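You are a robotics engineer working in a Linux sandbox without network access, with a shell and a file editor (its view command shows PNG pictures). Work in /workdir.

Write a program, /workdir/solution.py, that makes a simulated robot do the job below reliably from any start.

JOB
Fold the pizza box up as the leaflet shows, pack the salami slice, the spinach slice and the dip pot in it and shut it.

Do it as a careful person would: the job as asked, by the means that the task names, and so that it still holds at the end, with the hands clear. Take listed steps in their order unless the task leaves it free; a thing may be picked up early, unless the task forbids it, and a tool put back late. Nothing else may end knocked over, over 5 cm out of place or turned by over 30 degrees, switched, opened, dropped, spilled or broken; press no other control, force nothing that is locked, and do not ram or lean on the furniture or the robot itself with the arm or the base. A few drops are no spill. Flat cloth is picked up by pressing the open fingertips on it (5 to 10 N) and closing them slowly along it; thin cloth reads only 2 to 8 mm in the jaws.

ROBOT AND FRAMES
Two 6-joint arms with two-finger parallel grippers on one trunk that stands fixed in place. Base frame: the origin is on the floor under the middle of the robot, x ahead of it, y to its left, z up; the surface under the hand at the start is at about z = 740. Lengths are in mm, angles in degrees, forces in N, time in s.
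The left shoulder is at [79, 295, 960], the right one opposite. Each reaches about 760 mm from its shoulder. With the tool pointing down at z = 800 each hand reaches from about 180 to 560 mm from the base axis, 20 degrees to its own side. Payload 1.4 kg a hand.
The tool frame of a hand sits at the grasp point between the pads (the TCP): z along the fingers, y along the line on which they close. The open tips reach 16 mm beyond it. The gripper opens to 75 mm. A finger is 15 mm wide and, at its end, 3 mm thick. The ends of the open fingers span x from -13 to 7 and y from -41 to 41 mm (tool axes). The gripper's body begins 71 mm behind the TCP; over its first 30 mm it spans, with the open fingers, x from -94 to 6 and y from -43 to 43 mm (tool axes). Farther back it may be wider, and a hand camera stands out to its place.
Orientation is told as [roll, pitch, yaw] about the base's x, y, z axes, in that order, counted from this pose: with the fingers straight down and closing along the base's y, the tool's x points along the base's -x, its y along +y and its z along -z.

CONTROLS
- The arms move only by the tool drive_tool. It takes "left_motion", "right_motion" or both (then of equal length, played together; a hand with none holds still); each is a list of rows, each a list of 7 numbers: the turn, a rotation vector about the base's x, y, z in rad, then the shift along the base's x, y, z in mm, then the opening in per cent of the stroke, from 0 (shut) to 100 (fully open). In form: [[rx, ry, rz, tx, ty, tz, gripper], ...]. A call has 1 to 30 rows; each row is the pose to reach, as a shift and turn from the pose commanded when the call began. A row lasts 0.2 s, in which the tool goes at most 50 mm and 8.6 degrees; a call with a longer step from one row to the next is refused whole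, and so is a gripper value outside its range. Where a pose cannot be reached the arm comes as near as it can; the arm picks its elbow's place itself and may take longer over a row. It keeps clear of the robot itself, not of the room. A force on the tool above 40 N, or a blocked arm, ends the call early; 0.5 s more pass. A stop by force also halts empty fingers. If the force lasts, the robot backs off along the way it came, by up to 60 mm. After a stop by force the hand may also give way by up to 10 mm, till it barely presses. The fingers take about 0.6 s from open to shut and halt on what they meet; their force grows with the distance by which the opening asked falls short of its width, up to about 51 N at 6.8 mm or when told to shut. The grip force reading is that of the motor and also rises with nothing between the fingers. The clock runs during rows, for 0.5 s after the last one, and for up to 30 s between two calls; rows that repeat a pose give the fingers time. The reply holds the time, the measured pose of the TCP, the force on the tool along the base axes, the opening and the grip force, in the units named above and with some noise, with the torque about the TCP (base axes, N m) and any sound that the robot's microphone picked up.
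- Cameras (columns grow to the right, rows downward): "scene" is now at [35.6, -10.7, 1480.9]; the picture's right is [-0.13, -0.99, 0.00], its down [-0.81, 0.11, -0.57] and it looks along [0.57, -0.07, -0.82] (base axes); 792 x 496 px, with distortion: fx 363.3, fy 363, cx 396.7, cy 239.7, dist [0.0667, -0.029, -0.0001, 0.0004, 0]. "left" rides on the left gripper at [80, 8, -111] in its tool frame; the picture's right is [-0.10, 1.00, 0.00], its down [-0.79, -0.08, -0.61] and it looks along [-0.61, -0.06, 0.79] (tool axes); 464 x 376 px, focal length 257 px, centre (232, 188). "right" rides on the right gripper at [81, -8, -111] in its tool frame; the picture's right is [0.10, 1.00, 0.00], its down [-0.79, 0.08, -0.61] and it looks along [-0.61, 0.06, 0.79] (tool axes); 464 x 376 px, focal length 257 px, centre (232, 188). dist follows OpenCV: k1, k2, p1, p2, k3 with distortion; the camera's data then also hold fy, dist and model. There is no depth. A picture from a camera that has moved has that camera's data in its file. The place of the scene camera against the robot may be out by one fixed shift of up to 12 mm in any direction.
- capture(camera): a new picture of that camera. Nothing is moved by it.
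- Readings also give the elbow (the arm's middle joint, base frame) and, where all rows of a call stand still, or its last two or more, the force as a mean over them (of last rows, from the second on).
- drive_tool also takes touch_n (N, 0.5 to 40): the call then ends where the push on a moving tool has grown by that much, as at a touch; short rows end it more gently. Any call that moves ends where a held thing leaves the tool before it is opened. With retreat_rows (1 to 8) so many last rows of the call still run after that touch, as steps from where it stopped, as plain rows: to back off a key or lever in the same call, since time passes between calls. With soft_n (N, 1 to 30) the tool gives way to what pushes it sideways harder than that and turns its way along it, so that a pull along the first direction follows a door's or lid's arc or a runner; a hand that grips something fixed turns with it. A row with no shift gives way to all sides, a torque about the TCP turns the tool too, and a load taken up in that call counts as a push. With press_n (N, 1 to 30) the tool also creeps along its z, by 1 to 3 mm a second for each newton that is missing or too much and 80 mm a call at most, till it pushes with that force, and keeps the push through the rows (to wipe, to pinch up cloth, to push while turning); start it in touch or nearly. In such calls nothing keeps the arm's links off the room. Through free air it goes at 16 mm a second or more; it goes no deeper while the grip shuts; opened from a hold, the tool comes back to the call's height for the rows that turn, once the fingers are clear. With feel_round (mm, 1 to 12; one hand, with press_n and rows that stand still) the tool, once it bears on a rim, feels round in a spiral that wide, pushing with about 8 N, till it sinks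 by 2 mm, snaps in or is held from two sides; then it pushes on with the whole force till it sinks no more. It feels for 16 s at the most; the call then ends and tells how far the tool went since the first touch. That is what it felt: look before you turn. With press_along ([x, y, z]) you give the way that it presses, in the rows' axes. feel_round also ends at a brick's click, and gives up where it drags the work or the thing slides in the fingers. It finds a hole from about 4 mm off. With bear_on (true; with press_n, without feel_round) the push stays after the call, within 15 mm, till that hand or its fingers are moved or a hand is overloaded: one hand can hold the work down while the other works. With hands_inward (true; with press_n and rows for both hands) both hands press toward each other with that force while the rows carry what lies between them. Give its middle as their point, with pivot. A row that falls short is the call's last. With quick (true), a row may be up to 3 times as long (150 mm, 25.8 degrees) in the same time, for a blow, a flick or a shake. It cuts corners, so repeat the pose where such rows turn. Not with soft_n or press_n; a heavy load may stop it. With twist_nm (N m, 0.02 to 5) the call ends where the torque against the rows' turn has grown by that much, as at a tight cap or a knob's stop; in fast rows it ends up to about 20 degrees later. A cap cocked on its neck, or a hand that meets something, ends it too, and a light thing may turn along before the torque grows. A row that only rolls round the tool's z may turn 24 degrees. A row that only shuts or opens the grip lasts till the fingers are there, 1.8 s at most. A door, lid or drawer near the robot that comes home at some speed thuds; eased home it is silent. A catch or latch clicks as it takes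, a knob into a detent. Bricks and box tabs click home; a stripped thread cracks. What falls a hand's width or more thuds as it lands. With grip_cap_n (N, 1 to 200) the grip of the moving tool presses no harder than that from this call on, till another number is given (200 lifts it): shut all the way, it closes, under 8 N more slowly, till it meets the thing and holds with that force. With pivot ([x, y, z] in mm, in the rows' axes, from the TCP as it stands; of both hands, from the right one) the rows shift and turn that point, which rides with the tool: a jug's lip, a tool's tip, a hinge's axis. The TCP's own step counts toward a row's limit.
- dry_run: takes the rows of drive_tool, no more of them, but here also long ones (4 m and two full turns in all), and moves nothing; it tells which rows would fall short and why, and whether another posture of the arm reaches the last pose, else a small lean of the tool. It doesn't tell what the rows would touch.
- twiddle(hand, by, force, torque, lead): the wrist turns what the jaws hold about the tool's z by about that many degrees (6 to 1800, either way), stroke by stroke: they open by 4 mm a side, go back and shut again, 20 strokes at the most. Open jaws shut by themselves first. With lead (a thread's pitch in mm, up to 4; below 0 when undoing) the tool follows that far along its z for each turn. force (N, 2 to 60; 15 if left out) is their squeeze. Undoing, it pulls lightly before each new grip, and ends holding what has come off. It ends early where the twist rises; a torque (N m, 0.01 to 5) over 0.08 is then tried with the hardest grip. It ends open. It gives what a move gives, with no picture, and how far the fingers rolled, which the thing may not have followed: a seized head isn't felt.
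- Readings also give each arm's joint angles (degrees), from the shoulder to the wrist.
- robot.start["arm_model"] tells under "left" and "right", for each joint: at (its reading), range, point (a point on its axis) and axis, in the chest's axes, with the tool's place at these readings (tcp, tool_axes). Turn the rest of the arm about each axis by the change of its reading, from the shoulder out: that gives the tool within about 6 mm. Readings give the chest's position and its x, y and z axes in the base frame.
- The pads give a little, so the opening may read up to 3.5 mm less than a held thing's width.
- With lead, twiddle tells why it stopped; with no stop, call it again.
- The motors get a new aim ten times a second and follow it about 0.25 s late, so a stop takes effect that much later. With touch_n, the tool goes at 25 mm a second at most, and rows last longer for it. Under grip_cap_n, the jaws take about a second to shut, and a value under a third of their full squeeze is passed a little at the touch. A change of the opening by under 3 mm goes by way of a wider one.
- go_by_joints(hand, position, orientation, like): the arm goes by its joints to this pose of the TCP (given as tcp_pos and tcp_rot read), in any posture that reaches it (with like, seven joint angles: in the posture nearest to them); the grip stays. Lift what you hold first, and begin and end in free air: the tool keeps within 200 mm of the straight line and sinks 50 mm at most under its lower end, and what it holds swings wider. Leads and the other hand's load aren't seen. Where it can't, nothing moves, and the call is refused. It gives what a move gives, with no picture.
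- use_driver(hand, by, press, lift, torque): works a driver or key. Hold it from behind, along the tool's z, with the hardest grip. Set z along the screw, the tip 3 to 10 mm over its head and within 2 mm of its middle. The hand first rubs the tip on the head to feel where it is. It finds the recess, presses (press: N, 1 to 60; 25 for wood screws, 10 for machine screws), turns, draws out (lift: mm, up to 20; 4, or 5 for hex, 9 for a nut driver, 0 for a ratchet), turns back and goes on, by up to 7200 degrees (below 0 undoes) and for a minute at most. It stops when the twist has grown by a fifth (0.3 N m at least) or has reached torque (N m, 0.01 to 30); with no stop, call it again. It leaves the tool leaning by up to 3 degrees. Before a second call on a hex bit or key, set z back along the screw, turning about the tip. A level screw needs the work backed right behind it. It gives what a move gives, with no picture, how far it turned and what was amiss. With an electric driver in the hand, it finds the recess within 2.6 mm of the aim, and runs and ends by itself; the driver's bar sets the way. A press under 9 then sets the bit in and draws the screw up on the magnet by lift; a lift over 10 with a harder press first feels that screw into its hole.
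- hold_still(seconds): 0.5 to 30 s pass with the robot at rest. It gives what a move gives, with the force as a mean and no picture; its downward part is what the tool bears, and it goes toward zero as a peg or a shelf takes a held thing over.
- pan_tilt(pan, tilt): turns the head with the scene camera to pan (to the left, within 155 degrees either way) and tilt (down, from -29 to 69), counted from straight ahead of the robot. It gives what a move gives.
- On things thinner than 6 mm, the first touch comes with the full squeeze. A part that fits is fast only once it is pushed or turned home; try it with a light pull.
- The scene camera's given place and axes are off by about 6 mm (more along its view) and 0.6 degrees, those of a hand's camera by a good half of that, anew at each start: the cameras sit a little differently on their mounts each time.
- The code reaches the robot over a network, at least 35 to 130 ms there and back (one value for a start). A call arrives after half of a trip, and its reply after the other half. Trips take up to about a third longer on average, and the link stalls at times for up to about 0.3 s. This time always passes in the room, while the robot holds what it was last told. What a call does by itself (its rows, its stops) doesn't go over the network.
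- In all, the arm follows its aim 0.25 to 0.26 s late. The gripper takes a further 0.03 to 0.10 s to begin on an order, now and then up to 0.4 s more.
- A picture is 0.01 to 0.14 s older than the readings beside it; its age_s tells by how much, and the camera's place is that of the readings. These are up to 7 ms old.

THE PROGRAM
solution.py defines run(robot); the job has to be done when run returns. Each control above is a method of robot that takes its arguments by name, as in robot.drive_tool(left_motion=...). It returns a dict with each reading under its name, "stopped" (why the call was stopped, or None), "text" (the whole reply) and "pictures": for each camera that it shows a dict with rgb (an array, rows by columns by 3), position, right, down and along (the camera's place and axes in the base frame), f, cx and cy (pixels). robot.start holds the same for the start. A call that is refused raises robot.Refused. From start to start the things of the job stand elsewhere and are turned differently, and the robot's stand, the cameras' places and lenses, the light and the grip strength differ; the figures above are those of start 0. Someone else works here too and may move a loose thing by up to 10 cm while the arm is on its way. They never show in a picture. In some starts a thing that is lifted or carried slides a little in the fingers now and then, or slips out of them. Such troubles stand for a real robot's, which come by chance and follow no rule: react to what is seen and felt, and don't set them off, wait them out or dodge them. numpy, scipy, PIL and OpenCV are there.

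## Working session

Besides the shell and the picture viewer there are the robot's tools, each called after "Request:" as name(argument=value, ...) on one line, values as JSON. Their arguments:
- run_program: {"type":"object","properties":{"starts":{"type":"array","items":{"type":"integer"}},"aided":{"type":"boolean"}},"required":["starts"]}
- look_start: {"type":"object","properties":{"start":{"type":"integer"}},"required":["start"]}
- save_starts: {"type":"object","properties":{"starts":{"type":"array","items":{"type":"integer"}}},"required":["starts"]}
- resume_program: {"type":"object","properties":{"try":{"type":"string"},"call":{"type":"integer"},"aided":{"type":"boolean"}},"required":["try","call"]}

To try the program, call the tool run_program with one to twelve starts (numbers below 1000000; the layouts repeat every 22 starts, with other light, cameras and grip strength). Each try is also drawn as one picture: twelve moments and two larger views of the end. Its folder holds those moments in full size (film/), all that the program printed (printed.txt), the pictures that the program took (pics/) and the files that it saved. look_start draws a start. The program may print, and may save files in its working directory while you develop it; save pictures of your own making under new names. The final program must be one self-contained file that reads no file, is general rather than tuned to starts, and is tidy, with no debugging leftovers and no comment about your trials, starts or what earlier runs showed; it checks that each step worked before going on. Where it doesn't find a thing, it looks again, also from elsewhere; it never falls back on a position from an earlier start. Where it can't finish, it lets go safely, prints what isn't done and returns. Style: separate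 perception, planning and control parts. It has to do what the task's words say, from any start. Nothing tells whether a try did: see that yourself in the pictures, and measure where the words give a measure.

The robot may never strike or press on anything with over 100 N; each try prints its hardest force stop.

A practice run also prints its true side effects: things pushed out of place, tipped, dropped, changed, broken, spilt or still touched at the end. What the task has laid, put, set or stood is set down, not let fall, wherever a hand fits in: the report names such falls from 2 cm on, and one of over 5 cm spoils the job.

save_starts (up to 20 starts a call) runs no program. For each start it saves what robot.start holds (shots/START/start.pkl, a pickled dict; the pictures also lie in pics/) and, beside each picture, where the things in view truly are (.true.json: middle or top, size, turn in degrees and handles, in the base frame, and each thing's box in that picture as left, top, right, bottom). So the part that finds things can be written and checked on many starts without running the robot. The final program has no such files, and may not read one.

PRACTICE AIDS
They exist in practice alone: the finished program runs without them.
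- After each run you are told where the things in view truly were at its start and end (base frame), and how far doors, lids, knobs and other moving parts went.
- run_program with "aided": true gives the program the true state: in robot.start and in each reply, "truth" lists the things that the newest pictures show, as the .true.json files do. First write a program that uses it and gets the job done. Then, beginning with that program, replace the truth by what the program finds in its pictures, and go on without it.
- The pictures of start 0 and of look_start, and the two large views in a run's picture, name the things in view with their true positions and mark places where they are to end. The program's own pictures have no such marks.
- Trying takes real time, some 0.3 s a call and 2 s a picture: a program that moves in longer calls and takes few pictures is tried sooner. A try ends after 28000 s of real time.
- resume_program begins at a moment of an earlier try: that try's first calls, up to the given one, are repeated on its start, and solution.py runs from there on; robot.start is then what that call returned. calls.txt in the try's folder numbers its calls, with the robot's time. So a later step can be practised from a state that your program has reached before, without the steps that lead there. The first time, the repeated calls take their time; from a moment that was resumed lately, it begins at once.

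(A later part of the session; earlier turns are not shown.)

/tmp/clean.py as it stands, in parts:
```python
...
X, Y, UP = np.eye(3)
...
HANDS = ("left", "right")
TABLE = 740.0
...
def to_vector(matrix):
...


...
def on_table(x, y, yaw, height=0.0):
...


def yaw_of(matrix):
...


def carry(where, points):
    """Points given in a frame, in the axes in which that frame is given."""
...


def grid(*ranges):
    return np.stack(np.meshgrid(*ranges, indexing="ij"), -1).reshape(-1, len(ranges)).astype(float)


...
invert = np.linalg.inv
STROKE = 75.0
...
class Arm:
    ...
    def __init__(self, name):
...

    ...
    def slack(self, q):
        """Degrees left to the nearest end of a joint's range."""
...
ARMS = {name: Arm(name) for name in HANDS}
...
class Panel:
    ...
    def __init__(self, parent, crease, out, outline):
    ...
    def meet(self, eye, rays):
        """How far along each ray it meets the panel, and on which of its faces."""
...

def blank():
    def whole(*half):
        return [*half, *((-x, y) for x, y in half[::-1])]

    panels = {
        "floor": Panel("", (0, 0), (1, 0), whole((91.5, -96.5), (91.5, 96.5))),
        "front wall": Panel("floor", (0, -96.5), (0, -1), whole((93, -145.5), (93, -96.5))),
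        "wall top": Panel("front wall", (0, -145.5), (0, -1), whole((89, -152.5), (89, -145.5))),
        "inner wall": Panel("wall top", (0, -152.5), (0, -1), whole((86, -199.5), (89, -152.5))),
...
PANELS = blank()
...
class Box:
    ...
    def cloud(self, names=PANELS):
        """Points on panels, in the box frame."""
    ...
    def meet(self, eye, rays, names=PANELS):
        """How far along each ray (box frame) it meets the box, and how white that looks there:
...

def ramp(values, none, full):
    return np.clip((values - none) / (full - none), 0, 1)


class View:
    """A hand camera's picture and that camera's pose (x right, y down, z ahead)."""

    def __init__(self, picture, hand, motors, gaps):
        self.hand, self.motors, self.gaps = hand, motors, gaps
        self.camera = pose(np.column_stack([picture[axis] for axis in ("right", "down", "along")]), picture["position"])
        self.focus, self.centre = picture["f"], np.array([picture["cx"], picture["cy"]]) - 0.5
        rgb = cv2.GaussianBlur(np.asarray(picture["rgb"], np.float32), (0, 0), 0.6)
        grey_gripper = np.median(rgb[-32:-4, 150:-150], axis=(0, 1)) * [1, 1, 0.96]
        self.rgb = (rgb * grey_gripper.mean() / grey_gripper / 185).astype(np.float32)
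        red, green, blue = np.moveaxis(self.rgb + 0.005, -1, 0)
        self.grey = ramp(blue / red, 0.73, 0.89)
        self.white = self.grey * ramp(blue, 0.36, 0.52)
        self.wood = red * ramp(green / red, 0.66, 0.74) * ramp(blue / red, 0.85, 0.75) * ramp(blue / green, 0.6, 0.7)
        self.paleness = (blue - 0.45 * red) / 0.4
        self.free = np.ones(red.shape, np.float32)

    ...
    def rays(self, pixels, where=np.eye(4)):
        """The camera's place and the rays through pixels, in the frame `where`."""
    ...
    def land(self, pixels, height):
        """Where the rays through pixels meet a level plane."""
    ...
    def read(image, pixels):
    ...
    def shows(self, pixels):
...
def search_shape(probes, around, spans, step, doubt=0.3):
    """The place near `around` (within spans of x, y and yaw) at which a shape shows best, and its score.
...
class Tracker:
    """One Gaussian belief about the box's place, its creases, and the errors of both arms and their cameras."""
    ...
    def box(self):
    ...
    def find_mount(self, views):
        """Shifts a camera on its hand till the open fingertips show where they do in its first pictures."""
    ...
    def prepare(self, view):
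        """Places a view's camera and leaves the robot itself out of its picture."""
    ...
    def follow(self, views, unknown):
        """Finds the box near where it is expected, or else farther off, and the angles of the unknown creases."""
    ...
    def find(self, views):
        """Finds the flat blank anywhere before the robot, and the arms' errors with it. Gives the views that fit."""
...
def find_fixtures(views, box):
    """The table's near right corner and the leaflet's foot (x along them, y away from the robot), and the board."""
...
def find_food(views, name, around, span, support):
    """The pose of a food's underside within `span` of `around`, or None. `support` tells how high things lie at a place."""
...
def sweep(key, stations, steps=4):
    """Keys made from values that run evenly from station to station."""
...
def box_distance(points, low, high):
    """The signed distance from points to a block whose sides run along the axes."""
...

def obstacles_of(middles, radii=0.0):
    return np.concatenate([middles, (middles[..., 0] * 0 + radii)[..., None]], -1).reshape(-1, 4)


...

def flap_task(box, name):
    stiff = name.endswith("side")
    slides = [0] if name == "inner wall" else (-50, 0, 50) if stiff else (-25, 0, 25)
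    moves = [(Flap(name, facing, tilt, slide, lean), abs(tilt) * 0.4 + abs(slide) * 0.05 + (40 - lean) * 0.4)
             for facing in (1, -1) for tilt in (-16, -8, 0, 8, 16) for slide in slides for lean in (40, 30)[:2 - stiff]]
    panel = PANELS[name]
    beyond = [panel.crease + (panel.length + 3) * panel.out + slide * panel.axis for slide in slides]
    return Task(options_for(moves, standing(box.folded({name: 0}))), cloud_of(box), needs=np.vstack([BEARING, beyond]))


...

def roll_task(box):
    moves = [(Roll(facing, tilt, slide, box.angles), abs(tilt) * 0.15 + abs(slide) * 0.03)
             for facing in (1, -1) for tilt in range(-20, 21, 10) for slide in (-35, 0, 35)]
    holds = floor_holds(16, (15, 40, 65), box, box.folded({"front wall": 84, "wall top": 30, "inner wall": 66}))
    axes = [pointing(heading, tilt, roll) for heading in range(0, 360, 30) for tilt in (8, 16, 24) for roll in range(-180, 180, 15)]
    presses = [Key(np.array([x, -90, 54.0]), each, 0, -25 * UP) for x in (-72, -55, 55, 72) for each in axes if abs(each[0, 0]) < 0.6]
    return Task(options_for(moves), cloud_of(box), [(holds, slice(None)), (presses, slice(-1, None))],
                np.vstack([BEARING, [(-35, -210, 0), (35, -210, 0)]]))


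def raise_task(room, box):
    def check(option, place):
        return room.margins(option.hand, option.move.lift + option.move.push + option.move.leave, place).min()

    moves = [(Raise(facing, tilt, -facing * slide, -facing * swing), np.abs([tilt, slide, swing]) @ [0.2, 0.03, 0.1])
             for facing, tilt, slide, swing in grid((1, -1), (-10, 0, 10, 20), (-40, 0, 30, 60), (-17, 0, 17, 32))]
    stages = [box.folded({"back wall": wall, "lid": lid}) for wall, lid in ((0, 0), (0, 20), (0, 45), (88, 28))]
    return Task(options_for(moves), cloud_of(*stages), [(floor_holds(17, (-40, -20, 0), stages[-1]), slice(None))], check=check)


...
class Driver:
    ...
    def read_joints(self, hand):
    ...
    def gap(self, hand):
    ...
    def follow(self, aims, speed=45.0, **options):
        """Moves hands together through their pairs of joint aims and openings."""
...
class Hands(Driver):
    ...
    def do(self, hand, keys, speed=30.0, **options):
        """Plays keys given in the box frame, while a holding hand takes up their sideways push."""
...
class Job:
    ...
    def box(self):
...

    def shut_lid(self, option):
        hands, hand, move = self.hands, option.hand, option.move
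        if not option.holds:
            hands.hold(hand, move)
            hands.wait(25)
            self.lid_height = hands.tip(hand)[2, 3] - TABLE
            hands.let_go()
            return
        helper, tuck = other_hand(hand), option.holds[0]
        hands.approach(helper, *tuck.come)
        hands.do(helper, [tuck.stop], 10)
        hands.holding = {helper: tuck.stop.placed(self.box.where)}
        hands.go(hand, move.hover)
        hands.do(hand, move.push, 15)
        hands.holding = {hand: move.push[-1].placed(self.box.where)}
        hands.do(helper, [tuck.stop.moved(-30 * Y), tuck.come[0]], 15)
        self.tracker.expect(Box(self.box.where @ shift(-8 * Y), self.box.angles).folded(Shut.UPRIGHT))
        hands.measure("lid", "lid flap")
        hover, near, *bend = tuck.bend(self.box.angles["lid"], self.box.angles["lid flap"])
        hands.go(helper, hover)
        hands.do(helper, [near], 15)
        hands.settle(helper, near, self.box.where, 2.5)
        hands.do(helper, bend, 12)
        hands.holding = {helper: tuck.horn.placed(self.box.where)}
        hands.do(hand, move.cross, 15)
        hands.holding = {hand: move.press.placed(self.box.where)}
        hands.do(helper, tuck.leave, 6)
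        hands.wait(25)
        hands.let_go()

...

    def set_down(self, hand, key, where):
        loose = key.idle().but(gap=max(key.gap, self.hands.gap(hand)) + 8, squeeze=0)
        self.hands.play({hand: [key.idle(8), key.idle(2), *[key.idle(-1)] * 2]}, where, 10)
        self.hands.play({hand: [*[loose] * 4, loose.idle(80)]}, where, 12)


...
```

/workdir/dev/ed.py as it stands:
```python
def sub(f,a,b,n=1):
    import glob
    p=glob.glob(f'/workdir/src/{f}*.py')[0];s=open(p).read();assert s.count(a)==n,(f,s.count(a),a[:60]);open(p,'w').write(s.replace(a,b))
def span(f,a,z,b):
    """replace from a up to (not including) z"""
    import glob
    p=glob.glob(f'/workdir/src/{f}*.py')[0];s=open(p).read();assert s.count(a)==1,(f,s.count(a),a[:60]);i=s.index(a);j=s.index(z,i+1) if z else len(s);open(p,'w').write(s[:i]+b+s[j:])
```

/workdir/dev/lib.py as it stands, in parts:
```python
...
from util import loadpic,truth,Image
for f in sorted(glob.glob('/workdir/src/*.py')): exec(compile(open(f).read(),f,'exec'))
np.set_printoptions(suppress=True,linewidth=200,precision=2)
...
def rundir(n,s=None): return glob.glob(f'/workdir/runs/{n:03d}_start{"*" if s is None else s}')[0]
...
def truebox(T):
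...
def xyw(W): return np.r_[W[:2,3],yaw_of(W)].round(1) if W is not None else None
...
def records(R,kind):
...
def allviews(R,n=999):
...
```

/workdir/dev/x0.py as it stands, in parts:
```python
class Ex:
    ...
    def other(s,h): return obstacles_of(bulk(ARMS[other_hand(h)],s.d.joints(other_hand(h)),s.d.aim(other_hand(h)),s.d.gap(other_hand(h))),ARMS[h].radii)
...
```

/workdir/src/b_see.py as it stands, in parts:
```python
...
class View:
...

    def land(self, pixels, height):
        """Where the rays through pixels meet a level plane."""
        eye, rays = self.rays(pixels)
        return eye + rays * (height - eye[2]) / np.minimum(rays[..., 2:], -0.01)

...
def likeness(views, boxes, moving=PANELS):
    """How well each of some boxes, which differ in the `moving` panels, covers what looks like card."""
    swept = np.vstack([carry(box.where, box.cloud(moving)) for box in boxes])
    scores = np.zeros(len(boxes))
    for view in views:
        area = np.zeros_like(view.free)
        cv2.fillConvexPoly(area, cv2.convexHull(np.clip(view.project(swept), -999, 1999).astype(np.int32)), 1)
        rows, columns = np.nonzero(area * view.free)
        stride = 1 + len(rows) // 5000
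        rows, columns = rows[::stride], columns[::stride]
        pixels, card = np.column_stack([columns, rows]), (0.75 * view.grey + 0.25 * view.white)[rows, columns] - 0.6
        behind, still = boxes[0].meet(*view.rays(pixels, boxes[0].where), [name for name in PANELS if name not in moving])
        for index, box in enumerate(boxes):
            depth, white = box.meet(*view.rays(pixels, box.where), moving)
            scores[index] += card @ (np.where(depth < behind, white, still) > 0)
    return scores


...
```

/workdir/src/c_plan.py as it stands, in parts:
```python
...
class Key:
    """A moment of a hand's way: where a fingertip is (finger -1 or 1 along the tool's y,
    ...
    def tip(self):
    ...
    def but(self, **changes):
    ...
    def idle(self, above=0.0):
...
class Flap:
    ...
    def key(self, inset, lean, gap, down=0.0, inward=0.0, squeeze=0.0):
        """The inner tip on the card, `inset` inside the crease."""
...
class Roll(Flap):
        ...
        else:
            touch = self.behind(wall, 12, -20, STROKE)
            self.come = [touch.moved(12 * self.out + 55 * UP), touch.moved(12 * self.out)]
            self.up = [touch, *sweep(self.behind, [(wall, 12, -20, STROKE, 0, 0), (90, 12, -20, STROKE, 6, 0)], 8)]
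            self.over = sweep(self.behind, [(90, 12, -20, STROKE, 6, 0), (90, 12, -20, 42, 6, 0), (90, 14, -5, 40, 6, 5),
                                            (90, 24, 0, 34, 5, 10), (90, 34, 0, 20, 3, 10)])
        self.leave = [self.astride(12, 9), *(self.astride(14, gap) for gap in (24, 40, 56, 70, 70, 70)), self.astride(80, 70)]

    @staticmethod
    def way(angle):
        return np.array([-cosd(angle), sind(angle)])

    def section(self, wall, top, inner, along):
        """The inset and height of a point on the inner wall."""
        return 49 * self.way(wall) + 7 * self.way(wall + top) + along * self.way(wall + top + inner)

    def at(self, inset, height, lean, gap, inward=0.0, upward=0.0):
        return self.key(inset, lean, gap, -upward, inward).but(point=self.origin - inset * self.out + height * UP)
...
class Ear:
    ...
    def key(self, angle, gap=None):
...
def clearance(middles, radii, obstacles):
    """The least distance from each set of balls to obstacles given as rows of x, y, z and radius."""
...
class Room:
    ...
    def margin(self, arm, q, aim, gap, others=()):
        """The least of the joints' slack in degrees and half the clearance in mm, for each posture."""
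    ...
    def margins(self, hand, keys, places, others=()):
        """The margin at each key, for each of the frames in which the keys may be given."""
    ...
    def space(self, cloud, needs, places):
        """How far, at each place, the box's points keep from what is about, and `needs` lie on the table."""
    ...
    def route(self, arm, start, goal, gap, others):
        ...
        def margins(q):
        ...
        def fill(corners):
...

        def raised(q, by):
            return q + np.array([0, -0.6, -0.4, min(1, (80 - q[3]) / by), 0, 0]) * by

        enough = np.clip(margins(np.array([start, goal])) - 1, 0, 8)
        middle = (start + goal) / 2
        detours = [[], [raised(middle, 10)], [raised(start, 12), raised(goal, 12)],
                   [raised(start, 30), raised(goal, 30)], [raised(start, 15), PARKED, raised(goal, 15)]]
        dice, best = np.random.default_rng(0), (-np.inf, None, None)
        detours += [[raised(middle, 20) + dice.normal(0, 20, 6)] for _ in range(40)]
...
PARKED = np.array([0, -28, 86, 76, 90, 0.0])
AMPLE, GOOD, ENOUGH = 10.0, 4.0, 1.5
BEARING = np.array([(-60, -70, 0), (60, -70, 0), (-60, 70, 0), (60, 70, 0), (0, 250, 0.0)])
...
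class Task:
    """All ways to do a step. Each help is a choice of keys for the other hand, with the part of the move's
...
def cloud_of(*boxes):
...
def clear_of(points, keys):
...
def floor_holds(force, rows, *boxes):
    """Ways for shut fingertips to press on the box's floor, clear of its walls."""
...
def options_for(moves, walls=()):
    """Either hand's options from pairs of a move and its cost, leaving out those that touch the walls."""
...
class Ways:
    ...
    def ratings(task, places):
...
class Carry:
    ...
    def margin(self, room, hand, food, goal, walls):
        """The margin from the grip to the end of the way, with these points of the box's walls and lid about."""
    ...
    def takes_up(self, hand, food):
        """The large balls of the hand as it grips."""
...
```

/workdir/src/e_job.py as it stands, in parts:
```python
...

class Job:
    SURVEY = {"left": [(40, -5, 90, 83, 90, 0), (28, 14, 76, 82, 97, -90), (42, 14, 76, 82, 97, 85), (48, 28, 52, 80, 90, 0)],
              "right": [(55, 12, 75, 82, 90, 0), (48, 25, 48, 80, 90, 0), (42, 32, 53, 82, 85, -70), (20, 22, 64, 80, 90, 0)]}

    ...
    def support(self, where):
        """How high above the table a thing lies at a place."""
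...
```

```bash
cd /workdir; cat src/*.py > /tmp/clean.py; for w in 120 125 130; do awk -v w=$w 'length>w' /tmp/clean.py | wc -l; done; python3 -m pyflakes /tmp/clean.py 2>&1 | head; python3 - <<'EOF'
import ast,re,collections
s=open('/tmp/clean.py').read();t=ast.parse(s)
names=collections.Counter(re.findall(r'[A-Za-z_]\w*',s))
for n in ast.walk(t):
    if isinstance(n,(ast.FunctionDef,ast.ClassDef)) and names[n.name]<2: print('unused def',n.name)
loads={n.attr for n in ast.walk(t) if isinstance(n,ast.Attribute) and isinstance(n.ctx,ast.Load)}|{n.id for n in ast.walk(t) if isinstance(n,ast.Name) and isinstance(n.ctx,ast.Load)}
for n in ast.walk(t):
    if isinstance(n,ast.Attribute) and isinstance(n.ctx,ast.Store) and n.attr not in loads: print('unused attr',n.attr)
    if isinstance(n,ast.Name) and isinstance(n.ctx,ast.Store) and n.id not in loads and n.id!='_': print('unused name',n.id,n.lineno)
    if isinstance(n,ast.FunctionDef):
        if n.name not in loads and not n.name.startswith('__'): print('never used',n.name)
        L={m.id for m in ast.walk(n) if isinstance(m,ast.Name) and isinstance(m.ctx,ast.Load)}
        for a in n.args.args:
            if a.arg not in L and a.arg!='self': print('unused arg',n.name,a.arg)
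        for m in ast.walk(n):
            if isinstance(m,ast.Name) and isinstance(m.ctx,ast.Store) and m.id not in L and m.id!='_': print('unused local',n.name,m.id)
EOF
grep -n "" src/*.py | awk -F: '{l=$0; sub(/^[^:]*:[^:]*:/,"",l); if (length(l)>120) print substr($1,5,1) $2 ":" l}'; python3 -c "import black" ; python3 -c "import autopep8"; python3 -c "import yapf"
```

```text
49
26
14
python3.13: No module named pyflakes
unused def land
never used land
a153:    STAND_SHIFTS = np.array([[5.1, 1, 4.6, 4, -0.9, -0.3], [1.4, 1.4, -0.2, 0, -2, 0.7], [-1.7, -1.6, -0.2, -0.4, 0.5, 0.1]])
b124:        likely = rise * white[:, 12:] * (1.2 - np.minimum(white[:, 3:-9], white[:, :-12])) * shown[:, 12:] * shown[:, :-12]
b129:        offset = steps[6:-6][best] + np.clip(0.25 * (after - before) / np.maximum(2 * peak - before - after, 1e-4), -0.5, 0.5)
b137:    moves = grid(*(np.arange(-(span // size), span // size + 1) * size for span, size in zip(spans, (step, step, step / 2.5))))
b169:        behind, still = boxes[0].meet(*view.rays(pixels, boxes[0].where), [name for name in PANELS if name not in moving])
b365:        around, score = search_shape([(view, image(view), rim, reach * inward) for view in views], around, spans, step, doubt)
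b403:    baked = np.maximum(ramp(green - blue, 1.15 * table, 1.65 * table), ramp(red - blue, 3 * table, 3.6 * table)).astype(np.float32)
b426:    """The pose of a food's underside within `span` of `around`, or None. `support` tells how high things lie at a place."""
b432:        return search_shape([(view, shape, *silhouette(view, solid, start, reach)) for view, (shape, _) in zip(views, images)],
b436:    probes = [probe for view, (shape, own) in zip(views, images) for probe in ((view, shape, rim, 7 * inward), (view, own, marks + 25 * X, -25 * X))]
b437:    around = search_shape(probes, on_table(*around[:2, 3], yaw_of(around), support(around)), (span, span, swing), 8, 0.15)[0]
c67:        return Key(point, turn(self.axis, lean) @ self.upright, gap, -down * UP - inward * self.out, self.inner, squeeze)
c124:        keys = [self.key(inset, *stage) for stage in np.linspace([self.lean, last.gap + 5, -last.force[2]], [0, wide, 8], 9)]
c130:                self.key(1, self.lean, self.length, 17), self.key(18, self.lean, 60, self.press, 3), stroke[2], stroke[-1]]
c157:            self.over = sweep(self.behind, [(90, 12, -20, STROKE, 6, 0), (90, 12, -20, 42, 6, 0), (90, 14, -5, 40, 6, 5),
c159:        self.leave = [self.astride(12, 9), *(self.astride(14, gap) for gap in (24, 40, 56, 70, 70, 70)), self.astride(80, 70)]
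c273:        self.push = sweep(self.key, [(0, 62, 9, 3, -52, 5), (25, 50, 9, 3, -52, 8), (55, 45, 7, 3, -52, 9), (84, 42, 3, 3, -35, 9)])
c299:        self.push += sweep(self.key, [(36, 42, 0, 0), (65, 48, 4, 1), (90, 56, 7, 1), (90, 76, 7, 4), (90, 90, 6, 8), (90, 90, 3.5, 12)])
c302:        self.cross = [*sweep(self.key, [(90, 90, 3.5, 12), (86, 90, 0, 0)]), off.idle(8), off.idle(45), self.press.idle(42),
c348:    return np.sqrt(sum(np.maximum(each, 0) ** 2 for each in outside)) + np.minimum(functools.reduce(np.maximum, outside), 0)
c382:    """What the arms and the box have to keep clear of. Loose things are blocks: their underside's pose and their size."""
c391:        """The work keeps within LENGTH of the wall at the table's right end, and before the backs of the leaflet and the board."""
c425:            distance = np.minimum(distance, box_distance(carry(invert(where), points), -size / [2, 2, 1], size / [2, 2, 1]))
c474:                spin = np.linalg.norm(to_vector(tips[1:, :3, :3] @ np.swapaxes(tips[:-1, :3, :3], 1, 2)), axis=1).max() * 8
c489:                detour = best[2] if len(best[2]) == 3 else best[1][(np.array([0.25, 0.5, 0.75]) * len(best[1])).astype(int)]
c534:        return replace(self, options=[replace(option, cost=option.cost + extra) for option, extra in zip(self.options, extras)])
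c560:    slants = [(tilt, roll) for tilt in (8, 20, 32, 42) for roll in (-90, -45, 0, 45, 90, 180) if tilt < 40 or abs(roll) > 45]
c596:    axes = [pointing(heading, tilt, roll) for heading in range(0, 360, 30) for tilt in (8, 16, 24) for roll in range(-180, 180, 15)]
c597:    presses = [Key(np.array([x, -90, 54.0]), each, 0, -25 * UP) for x in (-72, -55, 55, 72) for each in axes if abs(each[0, 0]) < 0.6]
c609:    return Task(options_for(moves), cloud_of(*stages), [(floor_holds(17, (-40, -20, 0), stages[-1]), slice(None))], check=check)
c635:    best = np.argmax(np.minimum(margins, AMPLE + 2) - 3 * ramp(leads, 90, 125) - [5 * np.hypot(*key.axes[:2, 2]) for key in stages[0]])
c670:        space = np.concatenate([room.space(self.cloud[::3], BEARING[:4] / 2, part) for part in np.array_split(places, 20)])
c698:            scores += weight * (ratings(other, places[batch]) - 30 * (room.space(other.cloud[::4], other.needs, places[batch]) < 8))
c731:            flaps = [Flap(side, facing, tilt, slide) for facing in (1, -1) for tilt in range(-24, 25, 12) for slide in (-40, 0, 40)]
c733:            keys += clear_of(cloud[cloud[:, 2] > 66], [Key(flap.origin + slant @ (30 * UP), slant @ flap.upright, 24, squeeze=STROKE)
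c744:            choices.append((8 * count + min(column[count - 1], AMPLE) - 8 * np.hypot(*key.axes[:2, 2]), count, hand, key))
c750:    """A food is gripped across its width, carried level at a height, and set down in its slot in the box or on the board."""
c776:        load = clearance(carry(np.array([key.tip() for key in way]), self.load), 0, walls[walls[:, 2] > TABLE + self.lift])
c808:        margins = np.min([about_it.margins(hand, [grasp.opened().idle(above) for grasp in grasps], where) for above in (0, 60)], 0)
c823:    return Task(options, cloud_of(box), (), BEARING[:4] * 1.4, check, best.move.takes_up(best.hand, where) if best else ())
d109:        stopped, short = self.reply["stopped"] or "", [hand for hand in HANDS if f"{hand} hand out of reach" in self.reply["text"]]
d120:            self.hear(self.robot.go_by_joints(hand=hand, position=self.told[hand][:3, 3].tolist(), orientation=turned.tolist(),
d133:        return View(picture, hand, {each: self.read_joints(each) for each in HANDS}, {each: self.gap(each) for each in HANDS})
d209:                keys = keys[:np.cumprod((ARMS[hand].slack(aim) > 1) & (self.room.margin(ARMS[hand], q, aim, gaps) > -4)).sum()]
e24:    SURVEY = {"left": [(40, -5, 90, 83, 90, 0), (28, 14, 76, 82, 97, -90), (42, 14, 76, 82, 97, 85), (48, 28, 52, 80, 90, 0)],
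e25:              "right": [(55, 12, 75, 82, 90, 0), (48, 25, 48, 80, 90, 0), (42, 32, 53, 82, 85, -70), (20, 22, 64, 80, 90, 0)]}
e41:            Step("raise the lid", lambda box: raise_task(self.room, box), self.raise_lid, {"back wall": 38, "lid": 34}, 27),
e192:        hands.do(hand, [*(each.but(force=each.force + drag) for each in keys + keys[-1:] * 3), end, end.idle(), end.idle(4), end.idle(70)], 15)
e246:        """Crimps a panel that lies low; strokes one that stands high enough over, as it springs back by a good third."""Traceback (most recent call last):
  File "<string>", line 1, in <module>
    import black
ModuleNotFoundError: No module named 'black'
Traceback (most recent call last):
  File "<string>", line 1, in <module>
    import autopep8
ModuleNotFoundError: No module named 'autopep8'
Traceback (most recent call last):
  File "<string>", line 1, in <module>
    import yapf
ModuleNotFoundError: No module named 'yapf'
```

```bash
cd /workdir; sed -n 248,344p src/c_plan.py; cat > dev/wrap.py <<'EOF'
"""wrap long lines at the shallowest sensible break, with visual indent; AST stays the same"""
import glob,ast,io,tokenize
for f in sorted(glob.glob('/workdir/src/*.py')):
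    s=s0=open(f).read();skip=set()
    while True:
        L=s.split('\n');long=[i for i,l in enumerate(L) if len(l)>120 and l not in skip]
        if not long: break
        i=long[0];stack=[];c=[];prev=None
        for t in tokenize.generate_tokens(io.StringIO(s).readline):
            if t.start[0]>i+1: break
            if t.start[0]==i+1 and stack and prev.end[0]==i+1 and t.type not in (tokenize.NL,tokenize.NEWLINE):
                kind=0 if t.string=='for' else 0.3 if prev.string==',' else 0.4 if t.string=='if' else 0.7 if t.string in ('+','-','&','*') and prev.end[1]<t.start[1] and L[i][t.end[1]]==' ' else None
                a,b=L[i][:t.start[1]].rstrip(),' '*stack[-1]+L[i][t.start[1]:]
                infor=' for ' in a and ' in ' not in a[a.rindex(' for '):]
                if kind is not None and len(a)<=120 and len(b)<=120 and not infor: c.append((len(stack)+kind+abs(len(a)-len(b))/250+(len(b.strip())<12),a,b))
            if t.string in '([{' and t.type==tokenize.OP: stack.append(t.end[1])
            elif t.string in ')]}' and t.type==tokenize.OP: stack.pop()
            prev=t
        if not c: print('MANUAL',f[-9:],L[i]);skip.add(L[i]);continue
        _,a,b=min(c);L[i:i+1]=[a,b];s='\n'.join(L);print(a);print(b)
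    assert ast.dump(ast.parse(s))==ast.dump(ast.parse(s0));open(f,'w').write(s)
EOF
cd dev; cat > e12.py <<'EOF'
exec(open('ed.py').read())
Q='"'*3
span('b','    def land(self','    @staticmethod\n    def read','')
sub('a','''    STAND_SHIFTS = np.array([[5.1, 1, 4.6, 4, -0.9, -0.3], [1.4, 1.4, -0.2, 0, -2, 0.7], [-1.7, -1.6, -0.2, -0.4, 0.5, 0.1]])''',
'''    STAND_SHIFTS = np.array([[5.1, 1, 4.6, 4, -0.9, -0.3],
                             [1.4, 1.4, -0.2, 0, -2, 0.7],
                             [-1.7, -1.6, -0.2, -0.4, 0.5, 0.1]])''')
sub('b','''white[:, :-12])) * shown[:, 12:] * shown[:, :-12]
        likely *= 1 - 0.4 * (steps[6:-6] / span) ** 2''','''white[:, :-12]))
        likely *= shown[:, 12:] * shown[:, :-12] * (1 - 0.4 * (steps[6:-6] / span) ** 2)''')
sub('b','''        offset = steps[6:-6][best] + np.clip(0.25 * (after - before) / np.maximum(2 * peak - before - after, 1e-4), -0.5, 0.5)''',
'''        summit = 0.25 * (after - before) / np.maximum(2 * peak - before - after, 1e-4)
        offset = steps[6:-6][best] + np.clip(summit, -0.5, 0.5)''')
sub('b','''        behind, still = boxes[0].meet(*view.rays(pixels, boxes[0].where), [name for name in PANELS if name not in moving])''',
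'''        behind, still = boxes[0].meet(*view.rays(pixels, boxes[0].where), resting)''')
sub('b','''    scores = np.zeros(len(boxes))
''','''    scores, resting = np.zeros(len(boxes)), [name for name in PANELS if name not in moving]
''')
sub('b','''        around, score = search_shape([(view, image(view), rim, reach * inward) for view in views], around, spans, step, doubt)''',
'''        probes = [(view, image(view), rim, reach * inward) for view in views]
        around, score = search_shape(probes, around, spans, step, doubt)''')
sub('b','''    probes = [probe for view, (shape, own) in zip(views, images) for probe in ((view, shape, rim, 7 * inward), (view, own, marks + 25 * X, -25 * X))]
    around = search_shape(probes, on_table(*around[:2, 3], yaw_of(around), support(around)), (span, span, swing), 8, 0.15)[0]''',
'''    probes = [probe for view, (shape, own) in zip(views, images)
              for probe in ((view, shape, rim, 7 * inward), (view, own, marks + 25 * X, -25 * X))]
    around = on_table(*around[:2, 3], yaw_of(around), support(around))
    around = search_shape(probes, around, (span, span, swing), 8, 0.15)[0]''')
sub('b',' or None. `support` tells',' or None.\n    `support` tells')
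sub('c','''    return np.sqrt(sum(np.maximum(each, 0) ** 2 for each in outside)) + np.minimum(functools.reduce(np.maximum, outside), 0)''',
'''    inside = np.minimum(functools.reduce(np.maximum, outside), 0)
    return np.sqrt(sum(np.maximum(each, 0) ** 2 for each in outside)) + inside''')
sub('c','keep clear of. Loose things','keep clear of.\n    Loose things')
sub('c',"right end, and before the backs","right end,\n        and before the backs")
sub('c','A food is gripped across its width, carried level at a height, and set down in its slot in the box or on the board.','A food is gripped across its width, carried level, and set down in its slot in the box or on the board.')
span('c','''        dice, best = np.random.default_rng(0)''','''

PARKED''','''        dice, least_lack, best_way, best_detour = np.random.default_rng(0), np.inf, None, None
        detours += [[raised(middle, 20) + dice.normal(0, 20, 6)] for _ in range(40)]
        for detour in detours + [None] * 200:
            if detour is None:
                detour = best_detour if len(best_detour) == 3 else best_way[np.arange(1, 4) * len(best_way) // 4]
                detour = detour + dice.normal(0, 8, (3, 6)) * (dice.random((3, 1)) < 0.6)
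            way = fill([start, *detour, goal])
            lack = np.maximum(np.linspace(*enough, len(way) + 1)[1:] - margins(way), 0).sum()
            if best_way is None or lack < least_lack:
                least_lack, best_way, best_detour = lack, way, detour
            if least_lack < 1:
                break
        return best_way
''')
sub('c','''                spin = np.linalg.norm(to_vector(tips[1:, :3, :3] @ np.swapaxes(tips[:-1, :3, :3], 1, 2)), axis=1).max() * 8''',
'''                turns = to_vector(tips[1:, :3, :3] @ np.swapaxes(tips[:-1, :3, :3], 1, 2))
                spin = np.linalg.norm(turns, axis=1).max() * 8''')
sub('c','''        return replace(self, options=[replace(option, cost=option.cost + extra) for option, extra in zip(self.options, extras)])''',
'''        options = [replace(option, cost=option.cost + extra) for option, extra in zip(self.options, extras)]
        return replace(self, options=options)''')
sub('c','''    return Task(options_for(moves), cloud_of(*stages), [(floor_holds(17, (-40, -20, 0), stages[-1]), slice(None))], check=check)''',
'''    holds = floor_holds(17, (-40, -20, 0), stages[-1])
    return Task(options_for(moves), cloud_of(*stages), [(holds, slice(None))], check=check)''')
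sub('c','''    best = np.argmax(np.minimum(margins, AMPLE + 2) - 3 * ramp(leads, 90, 125) - [5 * np.hypot(*key.axes[:2, 2]) for key in stages[0]])''',
'''    slants = np.array([np.hypot(*key.axes[:2, 2]) for key in stages[0]])
    best = np.argmax(np.minimum(margins, AMPLE + 2) - 3 * ramp(leads, 90, 125) - 5 * slants)''')
sub('c','''            scores += weight * (ratings(other, places[batch]) - 30 * (room.space(other.cloud[::4], other.needs, places[batch]) < 8))''',
'''            cramped = room.space(other.cloud[::4], other.needs, places[batch]) < 8
            scores += weight * (ratings(other, places[batch]) - 30 * cramped)''')
sub('c','''            keys += clear_of(cloud[cloud[:, 2] > 66], [Key(flap.origin + slant @ (30 * UP), slant @ flap.upright, 24, squeeze=STROKE)
                                                       for flap in flaps])''',
'''            pinches = [Key(flap.origin + slant @ (30 * UP), slant @ flap.upright, 24, squeeze=STROKE) for flap in flaps]
            keys += clear_of(cloud[cloud[:, 2] > 66], pinches)''')
sub('c','''            choices.append((8 * count + min(column[count - 1], AMPLE) - 8 * np.hypot(*key.axes[:2, 2]), count, hand, key))''',
'''            score = 8 * count + min(column[count - 1], AMPLE) - 8 * np.hypot(*key.axes[:2, 2])
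            choices.append((score, count, hand, key))''')
sub('c','''        load = clearance(carry(np.array([key.tip() for key in way]), self.load), 0, walls[walls[:, 2] > TABLE + self.lift])''',
'''        high = walls[walls[:, 2] > TABLE + self.lift]
        load = clearance(carry(np.array([key.tip() for key in way]), self.load), 0, high)''')
sub('c','''    return Task(options, cloud_of(box), (), BEARING[:4] * 1.4, check, best.move.takes_up(best.hand, where) if best else ())''',
'''    shuns = best.move.takes_up(best.hand, where) if best else ()
    return Task(options, cloud_of(box), (), BEARING[:4] * 1.4, check, shuns)''')
sub('d','''        stopped, short = self.reply["stopped"] or "", [hand''','''        stopped = self.reply["stopped"] or ""
        short = [hand''')
sub('d','''        return View(picture, hand, {each: self.read_joints(each) for each in HANDS}, {each: self.gap(each) for each in HANDS})''',
'''        motors = {each: self.read_joints(each) for each in HANDS}
        return View(picture, hand, motors, {each: self.gap(each) for each in HANDS})''')
sub('d','''                keys = keys[:np.cumprod((ARMS[hand].slack(aim) > 1) & (self.room.margin(ARMS[hand], q, aim, gaps) > -4)).sum()]''',
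'''                possible = (ARMS[hand].slack(aim) > 1) & (self.room.margin(ARMS[hand], q, aim, gaps) > -4)
                keys = keys[:np.cumprod(possible).sum()]''')
sub('e','''        hands.do(hand, [*(each.but(force=each.force + drag) for each in keys + keys[-1:] * 3), end, end.idle(), end.idle(4), end.idle(70)], 15)''',
'''        keys = [each.but(force=each.force + drag) for each in keys + keys[-1:] * 3]
        hands.do(hand, [*keys, end, end.idle(), end.idle(4), end.idle(70)], 15)''')
sub('e','Crimps a panel that lies low; strokes one that stands high enough over, as it springs back by a good third.','Crimps a panel that lies low; strokes a higher one far over, as it springs back by a good third.')
sub('e','''class Job:
''','''class Job:
    '''+Q+'''The leaflet's steps in their order, each checked by looking or feeling before the next begins.'''+Q+'''

''')
EOF
cp -r ../src /tmp/src_pre_tidy; ./py e12.py && python3 wrap.py
```

```text
def sweep(key, stations, steps=4):
    """Keys made from values that run evenly from station to station."""
    return [key(*values) for a, b in zip(stations, stations[1:]) for values in np.linspace(a, b, steps + 1)[1:]]


def backward(angle):
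    """The direction that rises by `angle` from the way in which the flat lid lies."""
    return cosd(angle) * Y + sind(angle) * UP


def lid_crease(wall):
    return PANELS["back wall"].crease + 49 * backward(wall)


class Raise:
    """Shut fingers wedge under the lid's end, run down the lid to its crease and push the stiff back wall up."""

    def __init__(self, facing, tilt, slide, swing):
        self.upright, self.slide, self.swing = Flap("back wall", facing, tilt, 0).upright, slide, turn(UP, swing)
        behind = self.key(0, 0, 222, -7, -42)
        self.come = [behind.idle(60), behind]
        self.lift = sweep(self.key, [(0, 0, 215, -2, -42, 0, 0), (0, 0, 187, -1, -42, 0, 2), (0, 12, 186, 1, -42, 0, 2),
                                     (0, 30, 168, 3, -42, 0, 0), (0, 45, 150, 3, -48, 0, 0), (0, 65, 130, 3, -52, 0, 0),
                                     (0, 86, 120, 3, -52, 1, 0), (0, 80, 70, 3, -52, 1, 0), (0, 64, 45, 3, -52, 1, 0),
                                     (0, 62, 9, 3, -52, 1, 0)])
        self.push = sweep(self.key, [(0, 62, 9, 3, -52, 5), (25, 50, 9, 3, -52, 8), (55, 45, 7, 3, -52, 9), (84, 42, 3, 3, -35, 9)])
        self.leave = sweep(self.key, [(84, 42, 3, 3, -35, 3), (35, 40, 5, 3, -52, 0), (0, 35, 35, 3, -52, 0),
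                                      (0, 10, 120, 3, -46, 0), (0, 6, 210, 0, -42, 0)]) + self.come[:1]

    def key(self, wall, lid, along, off, lean, push=0.0, forward=0.0):
        """The fingertips `along` the lid from its crease and `off` its middle plane."""
        outward, aside = backward(wall + lid - 90), self.slide * ramp(along, 20, 110) * X
        return Key(lid_crease(wall) + along * backward(wall + lid) + off * outward + aside,
                   self.swing @ turn(X, lean) @ self.upright, 0, -push * outward - forward * Y)

    def outline(self):
        return [*self.come, *self.lift[3::4], *self.push[3::4], self.leave[7], self.leave[11]]


class Shut:
    """The fingers' slanted edges push the back wall upright and roll onto its top, where they keep it by friction.
    Once the lid is low its wings keep the wall up, and the hand goes on to press the lid home."""

    UPRIGHT = {"back wall": 90, "lid": 57, "left back ear": 90, "right back ear": 90}
    TUCKED = 166.0

    def __init__(self, tilt, overhang):
        self.tilt = tilt
        near = self.key(34, 42, 0, 0, 6)
        self.hover = near.moved([0, overhang + 45, 25])
        self.push = [near.moved([0, overhang + 20, 5]), near]
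        self.push += sweep(self.key, [(36, 42, 0, 0), (65, 48, 4, 1), (90, 56, 7, 1), (90, 76, 7, 4), (90, 90, 6, 8), (90, 90, 3.5, 12)])
        off = self.key(86, 80, 0, 0, 3)
        self.press = off.but(point=np.array([0, 8, 52.0]), force=-6 * UP)
        self.cross = [*sweep(self.key, [(90, 90, 3.5, 12), (86, 90, 0, 0)]), off.idle(8), off.idle(45), self.press.idle(42),
                      *(self.press.idle(above) for above in (28, 20, 14, 8, 0)), self.press]

    def key(self, wall, slope, forward, down, off=CARD / 2):
        axes = frame(X * sind(self.tilt) - backward(slope) * cosd(self.tilt), backward(slope - 90))
        corner = lid_crease(wall) + backward(wall) + off * backward(wall - 90)
        return Key(corner + axes @ [9, 0, 10], axes, 0, -forward * Y - down * UP)

    def outline(self):
        return [self.hover, *self.push[1::4], self.press, self.press.idle(70)]


class Tuck:
    """The hand first keeps the box from sliding ahead. Then the back of a finger bends the lid's flap in
    by its edge, takes that edge down behind the front wall by friction, and stays there as a shoehorn."""

    HINGE, BENT, LOW = lid_crease(90), 174.0, -1.0

    def __init__(self, facing, tilt, slide):
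        self.wall, self.slide = Flap("front wall", facing, tilt, 0), slide
        self.stop = Key(np.array([0, -103, 38.0]), turn(X, 46) @ self.wall.upright, 0)
        self.come = [self.stop.moved([0, -40, 60]), self.stop.moved([0, -12, 0])]
        self.horn = self.key(self.BENT, self.LOW, 24)
        self.leave = [self.horn.moved(-by * self.horn.axes[:, 2]) for by in (0, 45, 90)]

    def key(self, distance, rise, lean, push=0.0):
        """The finger's back at the flap's edge, which lies that far from the lid's hinge and rises by that angle."""
        axes, outward = turn(X, lean) @ self.wall.upright, backward(180 - rise)
        edge = self.HINGE + distance * outward + self.slide * X
        return Key(edge + 15 * axes[:, 2] - 7 * backward(lean), axes, 36, -push * outward, self.wall.inner)

    def bend(self, lid, flap):
        """From before the edge of the flap, with the two creases at these angles, down into the box."""
        _, back, up = PANELS["lid"].length * backward(90 + lid) + PANELS["lid flap"].length * backward(90 + lid + flap)
        distance, rise = np.hypot(back, up), atand(up, -back)
        return [self.key(distance + 30, rise, 8),
                *sweep(self.key, [(distance + 16, rise, 8, 0), (distance, rise, 8, 0), (self.BENT + 4, rise, 10, 2),
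                                  (self.BENT, self.LOW, 24, 2.5)], 8)]

    def outline(self):
        return [self.stop, self.come[0], self.bend(57, 57)[0], self.horn, self.leave[-1]]


    moves = grid(*(np.arange(-(span // size), span // size + 1) * size
                   for span, size in zip(spans, (step, step, step / 2.5))))
    baked = np.maximum(ramp(green - blue, 1.15 * table, 1.65 * table),
                       ramp(red - blue, 3 * table, 3.6 * table)).astype(np.float32)
        return search_shape([(view, shape, *silhouette(view, solid, start, reach))
                             for view, (shape, _) in zip(views, images)],
        return Key(point, turn(self.axis, lean) @ self.upright, gap,
                   -down * UP - inward * self.out, self.inner, squeeze)
        keys = [self.key(inset, *stage)
                for stage in np.linspace([self.lean, last.gap + 5, -last.force[2]], [0, wide, 8], 9)]
                self.key(1, self.lean, self.length, 17),
                self.key(18, self.lean, 60, self.press, 3), stroke[2], stroke[-1]]
            self.over = sweep(self.behind,
                              [(90, 12, -20, STROKE, 6, 0), (90, 12, -20, 42, 6, 0), (90, 14, -5, 40, 6, 5),
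        self.leave = [self.astride(12, 9), *(self.astride(14, gap) for gap in (24, 40, 56, 70, 70, 70)),
                      self.astride(80, 70)]
        self.push = sweep(self.key, [(0, 62, 9, 3, -52, 5), (25, 50, 9, 3, -52, 8),
                                     (55, 45, 7, 3, -52, 9), (84, 42, 3, 3, -35, 9)])
        self.push += sweep(self.key, [(36, 42, 0, 0), (65, 48, 4, 1), (90, 56, 7, 1),
                                      (90, 76, 7, 4), (90, 90, 6, 8), (90, 90, 3.5, 12)])
        self.cross = [*sweep(self.key, [(90, 90, 3.5, 12), (86, 90, 0, 0)]),
                      off.idle(8), off.idle(45), self.press.idle(42),
            distance = np.minimum(distance,
                                  box_distance(carry(invert(where), points), -size / [2, 2, 1], size / [2, 2, 1]))
    slants = [(tilt, roll) for tilt in (8, 20, 32, 42)
              for roll in (-90, -45, 0, 45, 90, 180) if tilt < 40 or abs(roll) > 45]
    axes = [pointing(heading, tilt, roll) for heading in range(0, 360, 30)
            for tilt in (8, 16, 24) for roll in range(-180, 180, 15)]
    presses = [Key(np.array([x, -90, 54.0]), each, 0, -25 * UP)
               for x in (-72, -55, 55, 72) for each in axes if abs(each[0, 0]) < 0.6]
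        space = np.concatenate([room.space(self.cloud[::3], BEARING[:4] / 2, part)
                                for part in np.array_split(places, 20)])
            flaps = [Flap(side, facing, tilt, slide) for facing in (1, -1)
                     for tilt in range(-24, 25, 12) for slide in (-40, 0, 40)]
        margins = np.min([about_it.margins(hand, [grasp.opened().idle(above) for grasp in grasps], where)
                          for above in (0, 60)], 0)
            self.hear(self.robot.go_by_joints(hand=hand, position=self.told[hand][:3, 3].tolist(),
                                              orientation=turned.tolist(),
    SURVEY = {"left": [(40, -5, 90, 83, 90, 0), (28, 14, 76, 82, 97, -90),
                       (42, 14, 76, 82, 97, 85), (48, 28, 52, 80, 90, 0)],
              "right": [(55, 12, 75, 82, 90, 0), (48, 25, 48, 80, 90, 0),
                        (42, 32, 53, 82, 85, -70), (20, 22, 64, 80, 90, 0)]}
            Step("raise the lid", lambda box: raise_task(self.room, box),
                 self.raise_lid, {"back wall": 38, "lid": 34}, 27),
```

```bash
cd /workdir/dev; cat > e13.py <<'EOF'
exec(open('ed.py').read())
Q='"'*3
def doc(f,head,text,ind=4): sub(f,head+'\n',head+'\n'+' '*ind+Q+text+Q+'\n')
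span('c','            self.over = sweep(self.behind,\n','        self.leave = [self.astride','''            self.over = sweep(self.behind, [(90, 12, -20, STROKE, 6, 0), (90, 12, -20, 42, 6, 0),
                                            (90, 14, -5, 40, 6, 5), (90, 24, 0, 34, 5, 10), (90, 34, 0, 20, 3, 10)])
''')
sub('c','''            distance = np.minimum(distance,
                                  box_distance(carry(invert(where), points), -size / [2, 2, 1], size / [2, 2, 1]))''',
'''            extent = size / [2, 2, 1]
            distance = np.minimum(distance, box_distance(carry(invert(where), points), -extent, extent))''')
doc('c','def flap_task(box, name):','One hand folds up a side, the inner wall, a wing or the flap, with the table under its outer fingertip.')
doc('c','def roll_task(box):',"One hand rolls the front wall; the other holds the floor down and then presses on the wall's top.")
doc('c','def raise_task(room, box):','One hand raises the lid and the back wall; the other holds the floor down.')
doc('b','    def __init__(self, picture, hand, motors, gaps):',"Colours are balanced on the gripper's grey body, which every picture shows.",8)
doc('a','def blank():','The panels of the flat blank, each after the one from which it hangs.')
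doc('a','def grid(*ranges):','All combinations of some values, one to a row.')
doc('b','def ramp(values, none, full):','Rises evenly from 0 at `none` to 1 at `full`.')
doc('c','def obstacles_of(middles, radii=0.0):','Balls as rows of x, y, z and radius.')
doc('e','    def shut_lid(self, option):','One hand keeps the back wall up while the other tucks the flap in; a tucked lid is pressed home.',8)
doc('e','    def set_down(self, hand, key, where):','Lowers a food till it bears on what is under it before the jaws open.',8)
EOF
./py e13.py; cd ..; cat src/*.py > /tmp/clean.py; awk 'length>120' /tmp/clean.py; wc /tmp/clean.py; grep -n -i "trial\|start [0-9]\|earlier run\|debug\|truth\|open(\|layout\|#" /tmp/clean.py | grep -v "# ====" | cut -c1-150; cd dev; cat > sm2.py <<'EOF'
exec(open('lib.py').read())
R=rundir(98,126)
for k,(n,t,views,a) in enumerate(records(R,'food')):
    if k%3==0:
        V=views();w=find_food(V,a[0],a[1],a[2],lambda _:10.);print(n,a[0],xyw(w))
for k,(n,t,views,a) in enumerate(records(R,'follow')):
    if k%12==0:
        V=views();print(n,t.follow(V,a),xyw(invert(truebox(V[-1].T).where)@t.box.where),{x:(round(t.box.angles[x]),V[-1].T[x]['now']) for x in a})
V=allviews(R,8);t=Tracker()
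for h in HANDS: t.find_mount([v for v in V if v.hand==h])
print(len(t.find(V)),[xyw(x) for x in find_fixtures([t.prepare(v) for v in V],t.box)])
EOF
(timeout 500 ./py pm.py 11 > /tmp/a.txt 2>&1 &  (timeout 200 ./py sm2.py; timeout 330 ./py pm.py 7) > /tmp/b.txt 2>&1; wait); cat /tmp/a.txt /tmp/b.txt
```

```text
  2414  15107 123305 /tmp/clean.py
24:# Geometry and models
374:# Perception
583:        def misses(trial):
584:            view.camera, shape = model(trial)
821:# Planning
1738:# Control
1974:# The job
2068:    # ----- looking round
2134:    # ----- bringing the box within reach
2172:    # ----- folding
2209:                if self.hands.clicks < 2:  # the wall stands by friction alone
2328:    # ----- packing
11 |ls: l8 l8 |rs: l18 l18 |iw: l13 |lfe: r14 |rfe: l8 |fw: r5 |lbe: ST13[410,40,20] SLl9p l13 |rbe: l6 |lf: l11 l12 |llw: l9 l8 |rlw: l13 l15 |l: l5 |dip: r9 |spi: ST7[390,40,140] SLl9p ST7[370,60,150] SLl9p l7 |sal: NONE RELAY30 l7 |sal: r11 |l: r6 ROUTE-5(-5,9)looks/park |l: l18 "The box is folded, packed and shut." calls 285 rows 3652 t 78
18 salami slice [ 471.8 -276.    -4.6]
22 dip pot [ 650.2 -295.1  -99. ]
24 salami slice [ 470.  -276.9  175.8]
719 salami slice [ 471.4 -276.   176.6]
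741 salami slice [401.9  56.   11.3]
754 dip pot None
783 spinach slice [ 562.6 -288.8  170.2]
39 True [ 0.7  1.1 -0.1] {}
225 True [-0.   2.   0.2] {'right side': (81, 80.8)}
456 True [-1.7  0.8 -0.2] {'lid flap': (21, 23.1)}
623 True [-0.5  3.4  0.7] {'right lid wing': (17, 16.0)}
817 True [ 2.8  3.3 -0. ] {'lid': (54, 53.0), 'lid flap': (52, 53.3)}
8 [array([ 241.2, -439.9,  -91. ]), array([725.6,  35.7, -92.6]), array([ 549.6, -278.1,  -99. ])]
7 |ls: l14 l14 |rs: l17 l17 |iw: l10 |lfe: r10 |rfe: l13 |fw: r6 |lbe: ST10[430,140,30] SLl9p ST12[430,200,70] SLl9p r12 |rbe: l10 |lf: ST12[570,120,60] SLl9p l12 l12 |llw: l16 l13 |rlw: l18 l18 |l: ST7[310,220,180] SLl9p r7 |sal: ST8[410,200,110] SLl9p l6 |spi: ST9[390,140,40] SLl9p ST9[370,120,30] SLl9p r9 |dip: r16 |l: l5 ROUTE-4(-4,9)looks/park |l: r14 ROUTE-5(-5,9)<genexpr>/looks "The box is folded, packed and shut." calls 317 rows 4278 t 110
```

```bash
cd /workdir; sed -i 's/def misses(trial):/def misses(parameters):/; s/shape = model(trial)/shape = model(parameters)/' src/b_see.py; cat src/*.py > solution.py; python3 -c "
import solution; print(solution.run)"; rm -rf __pycache__; grep -c "pickle\|Tap\|truth" solution.py; md5sum solution.py; cp solution.py /tmp/clean_099.py; tail -3 solution.py
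```

```text
<function run at 0x7fcfa56c62a0>
0
916ee8013e81667d0579cae794626eca  solution.py

def run(robot):
    Job(robot).run()
```

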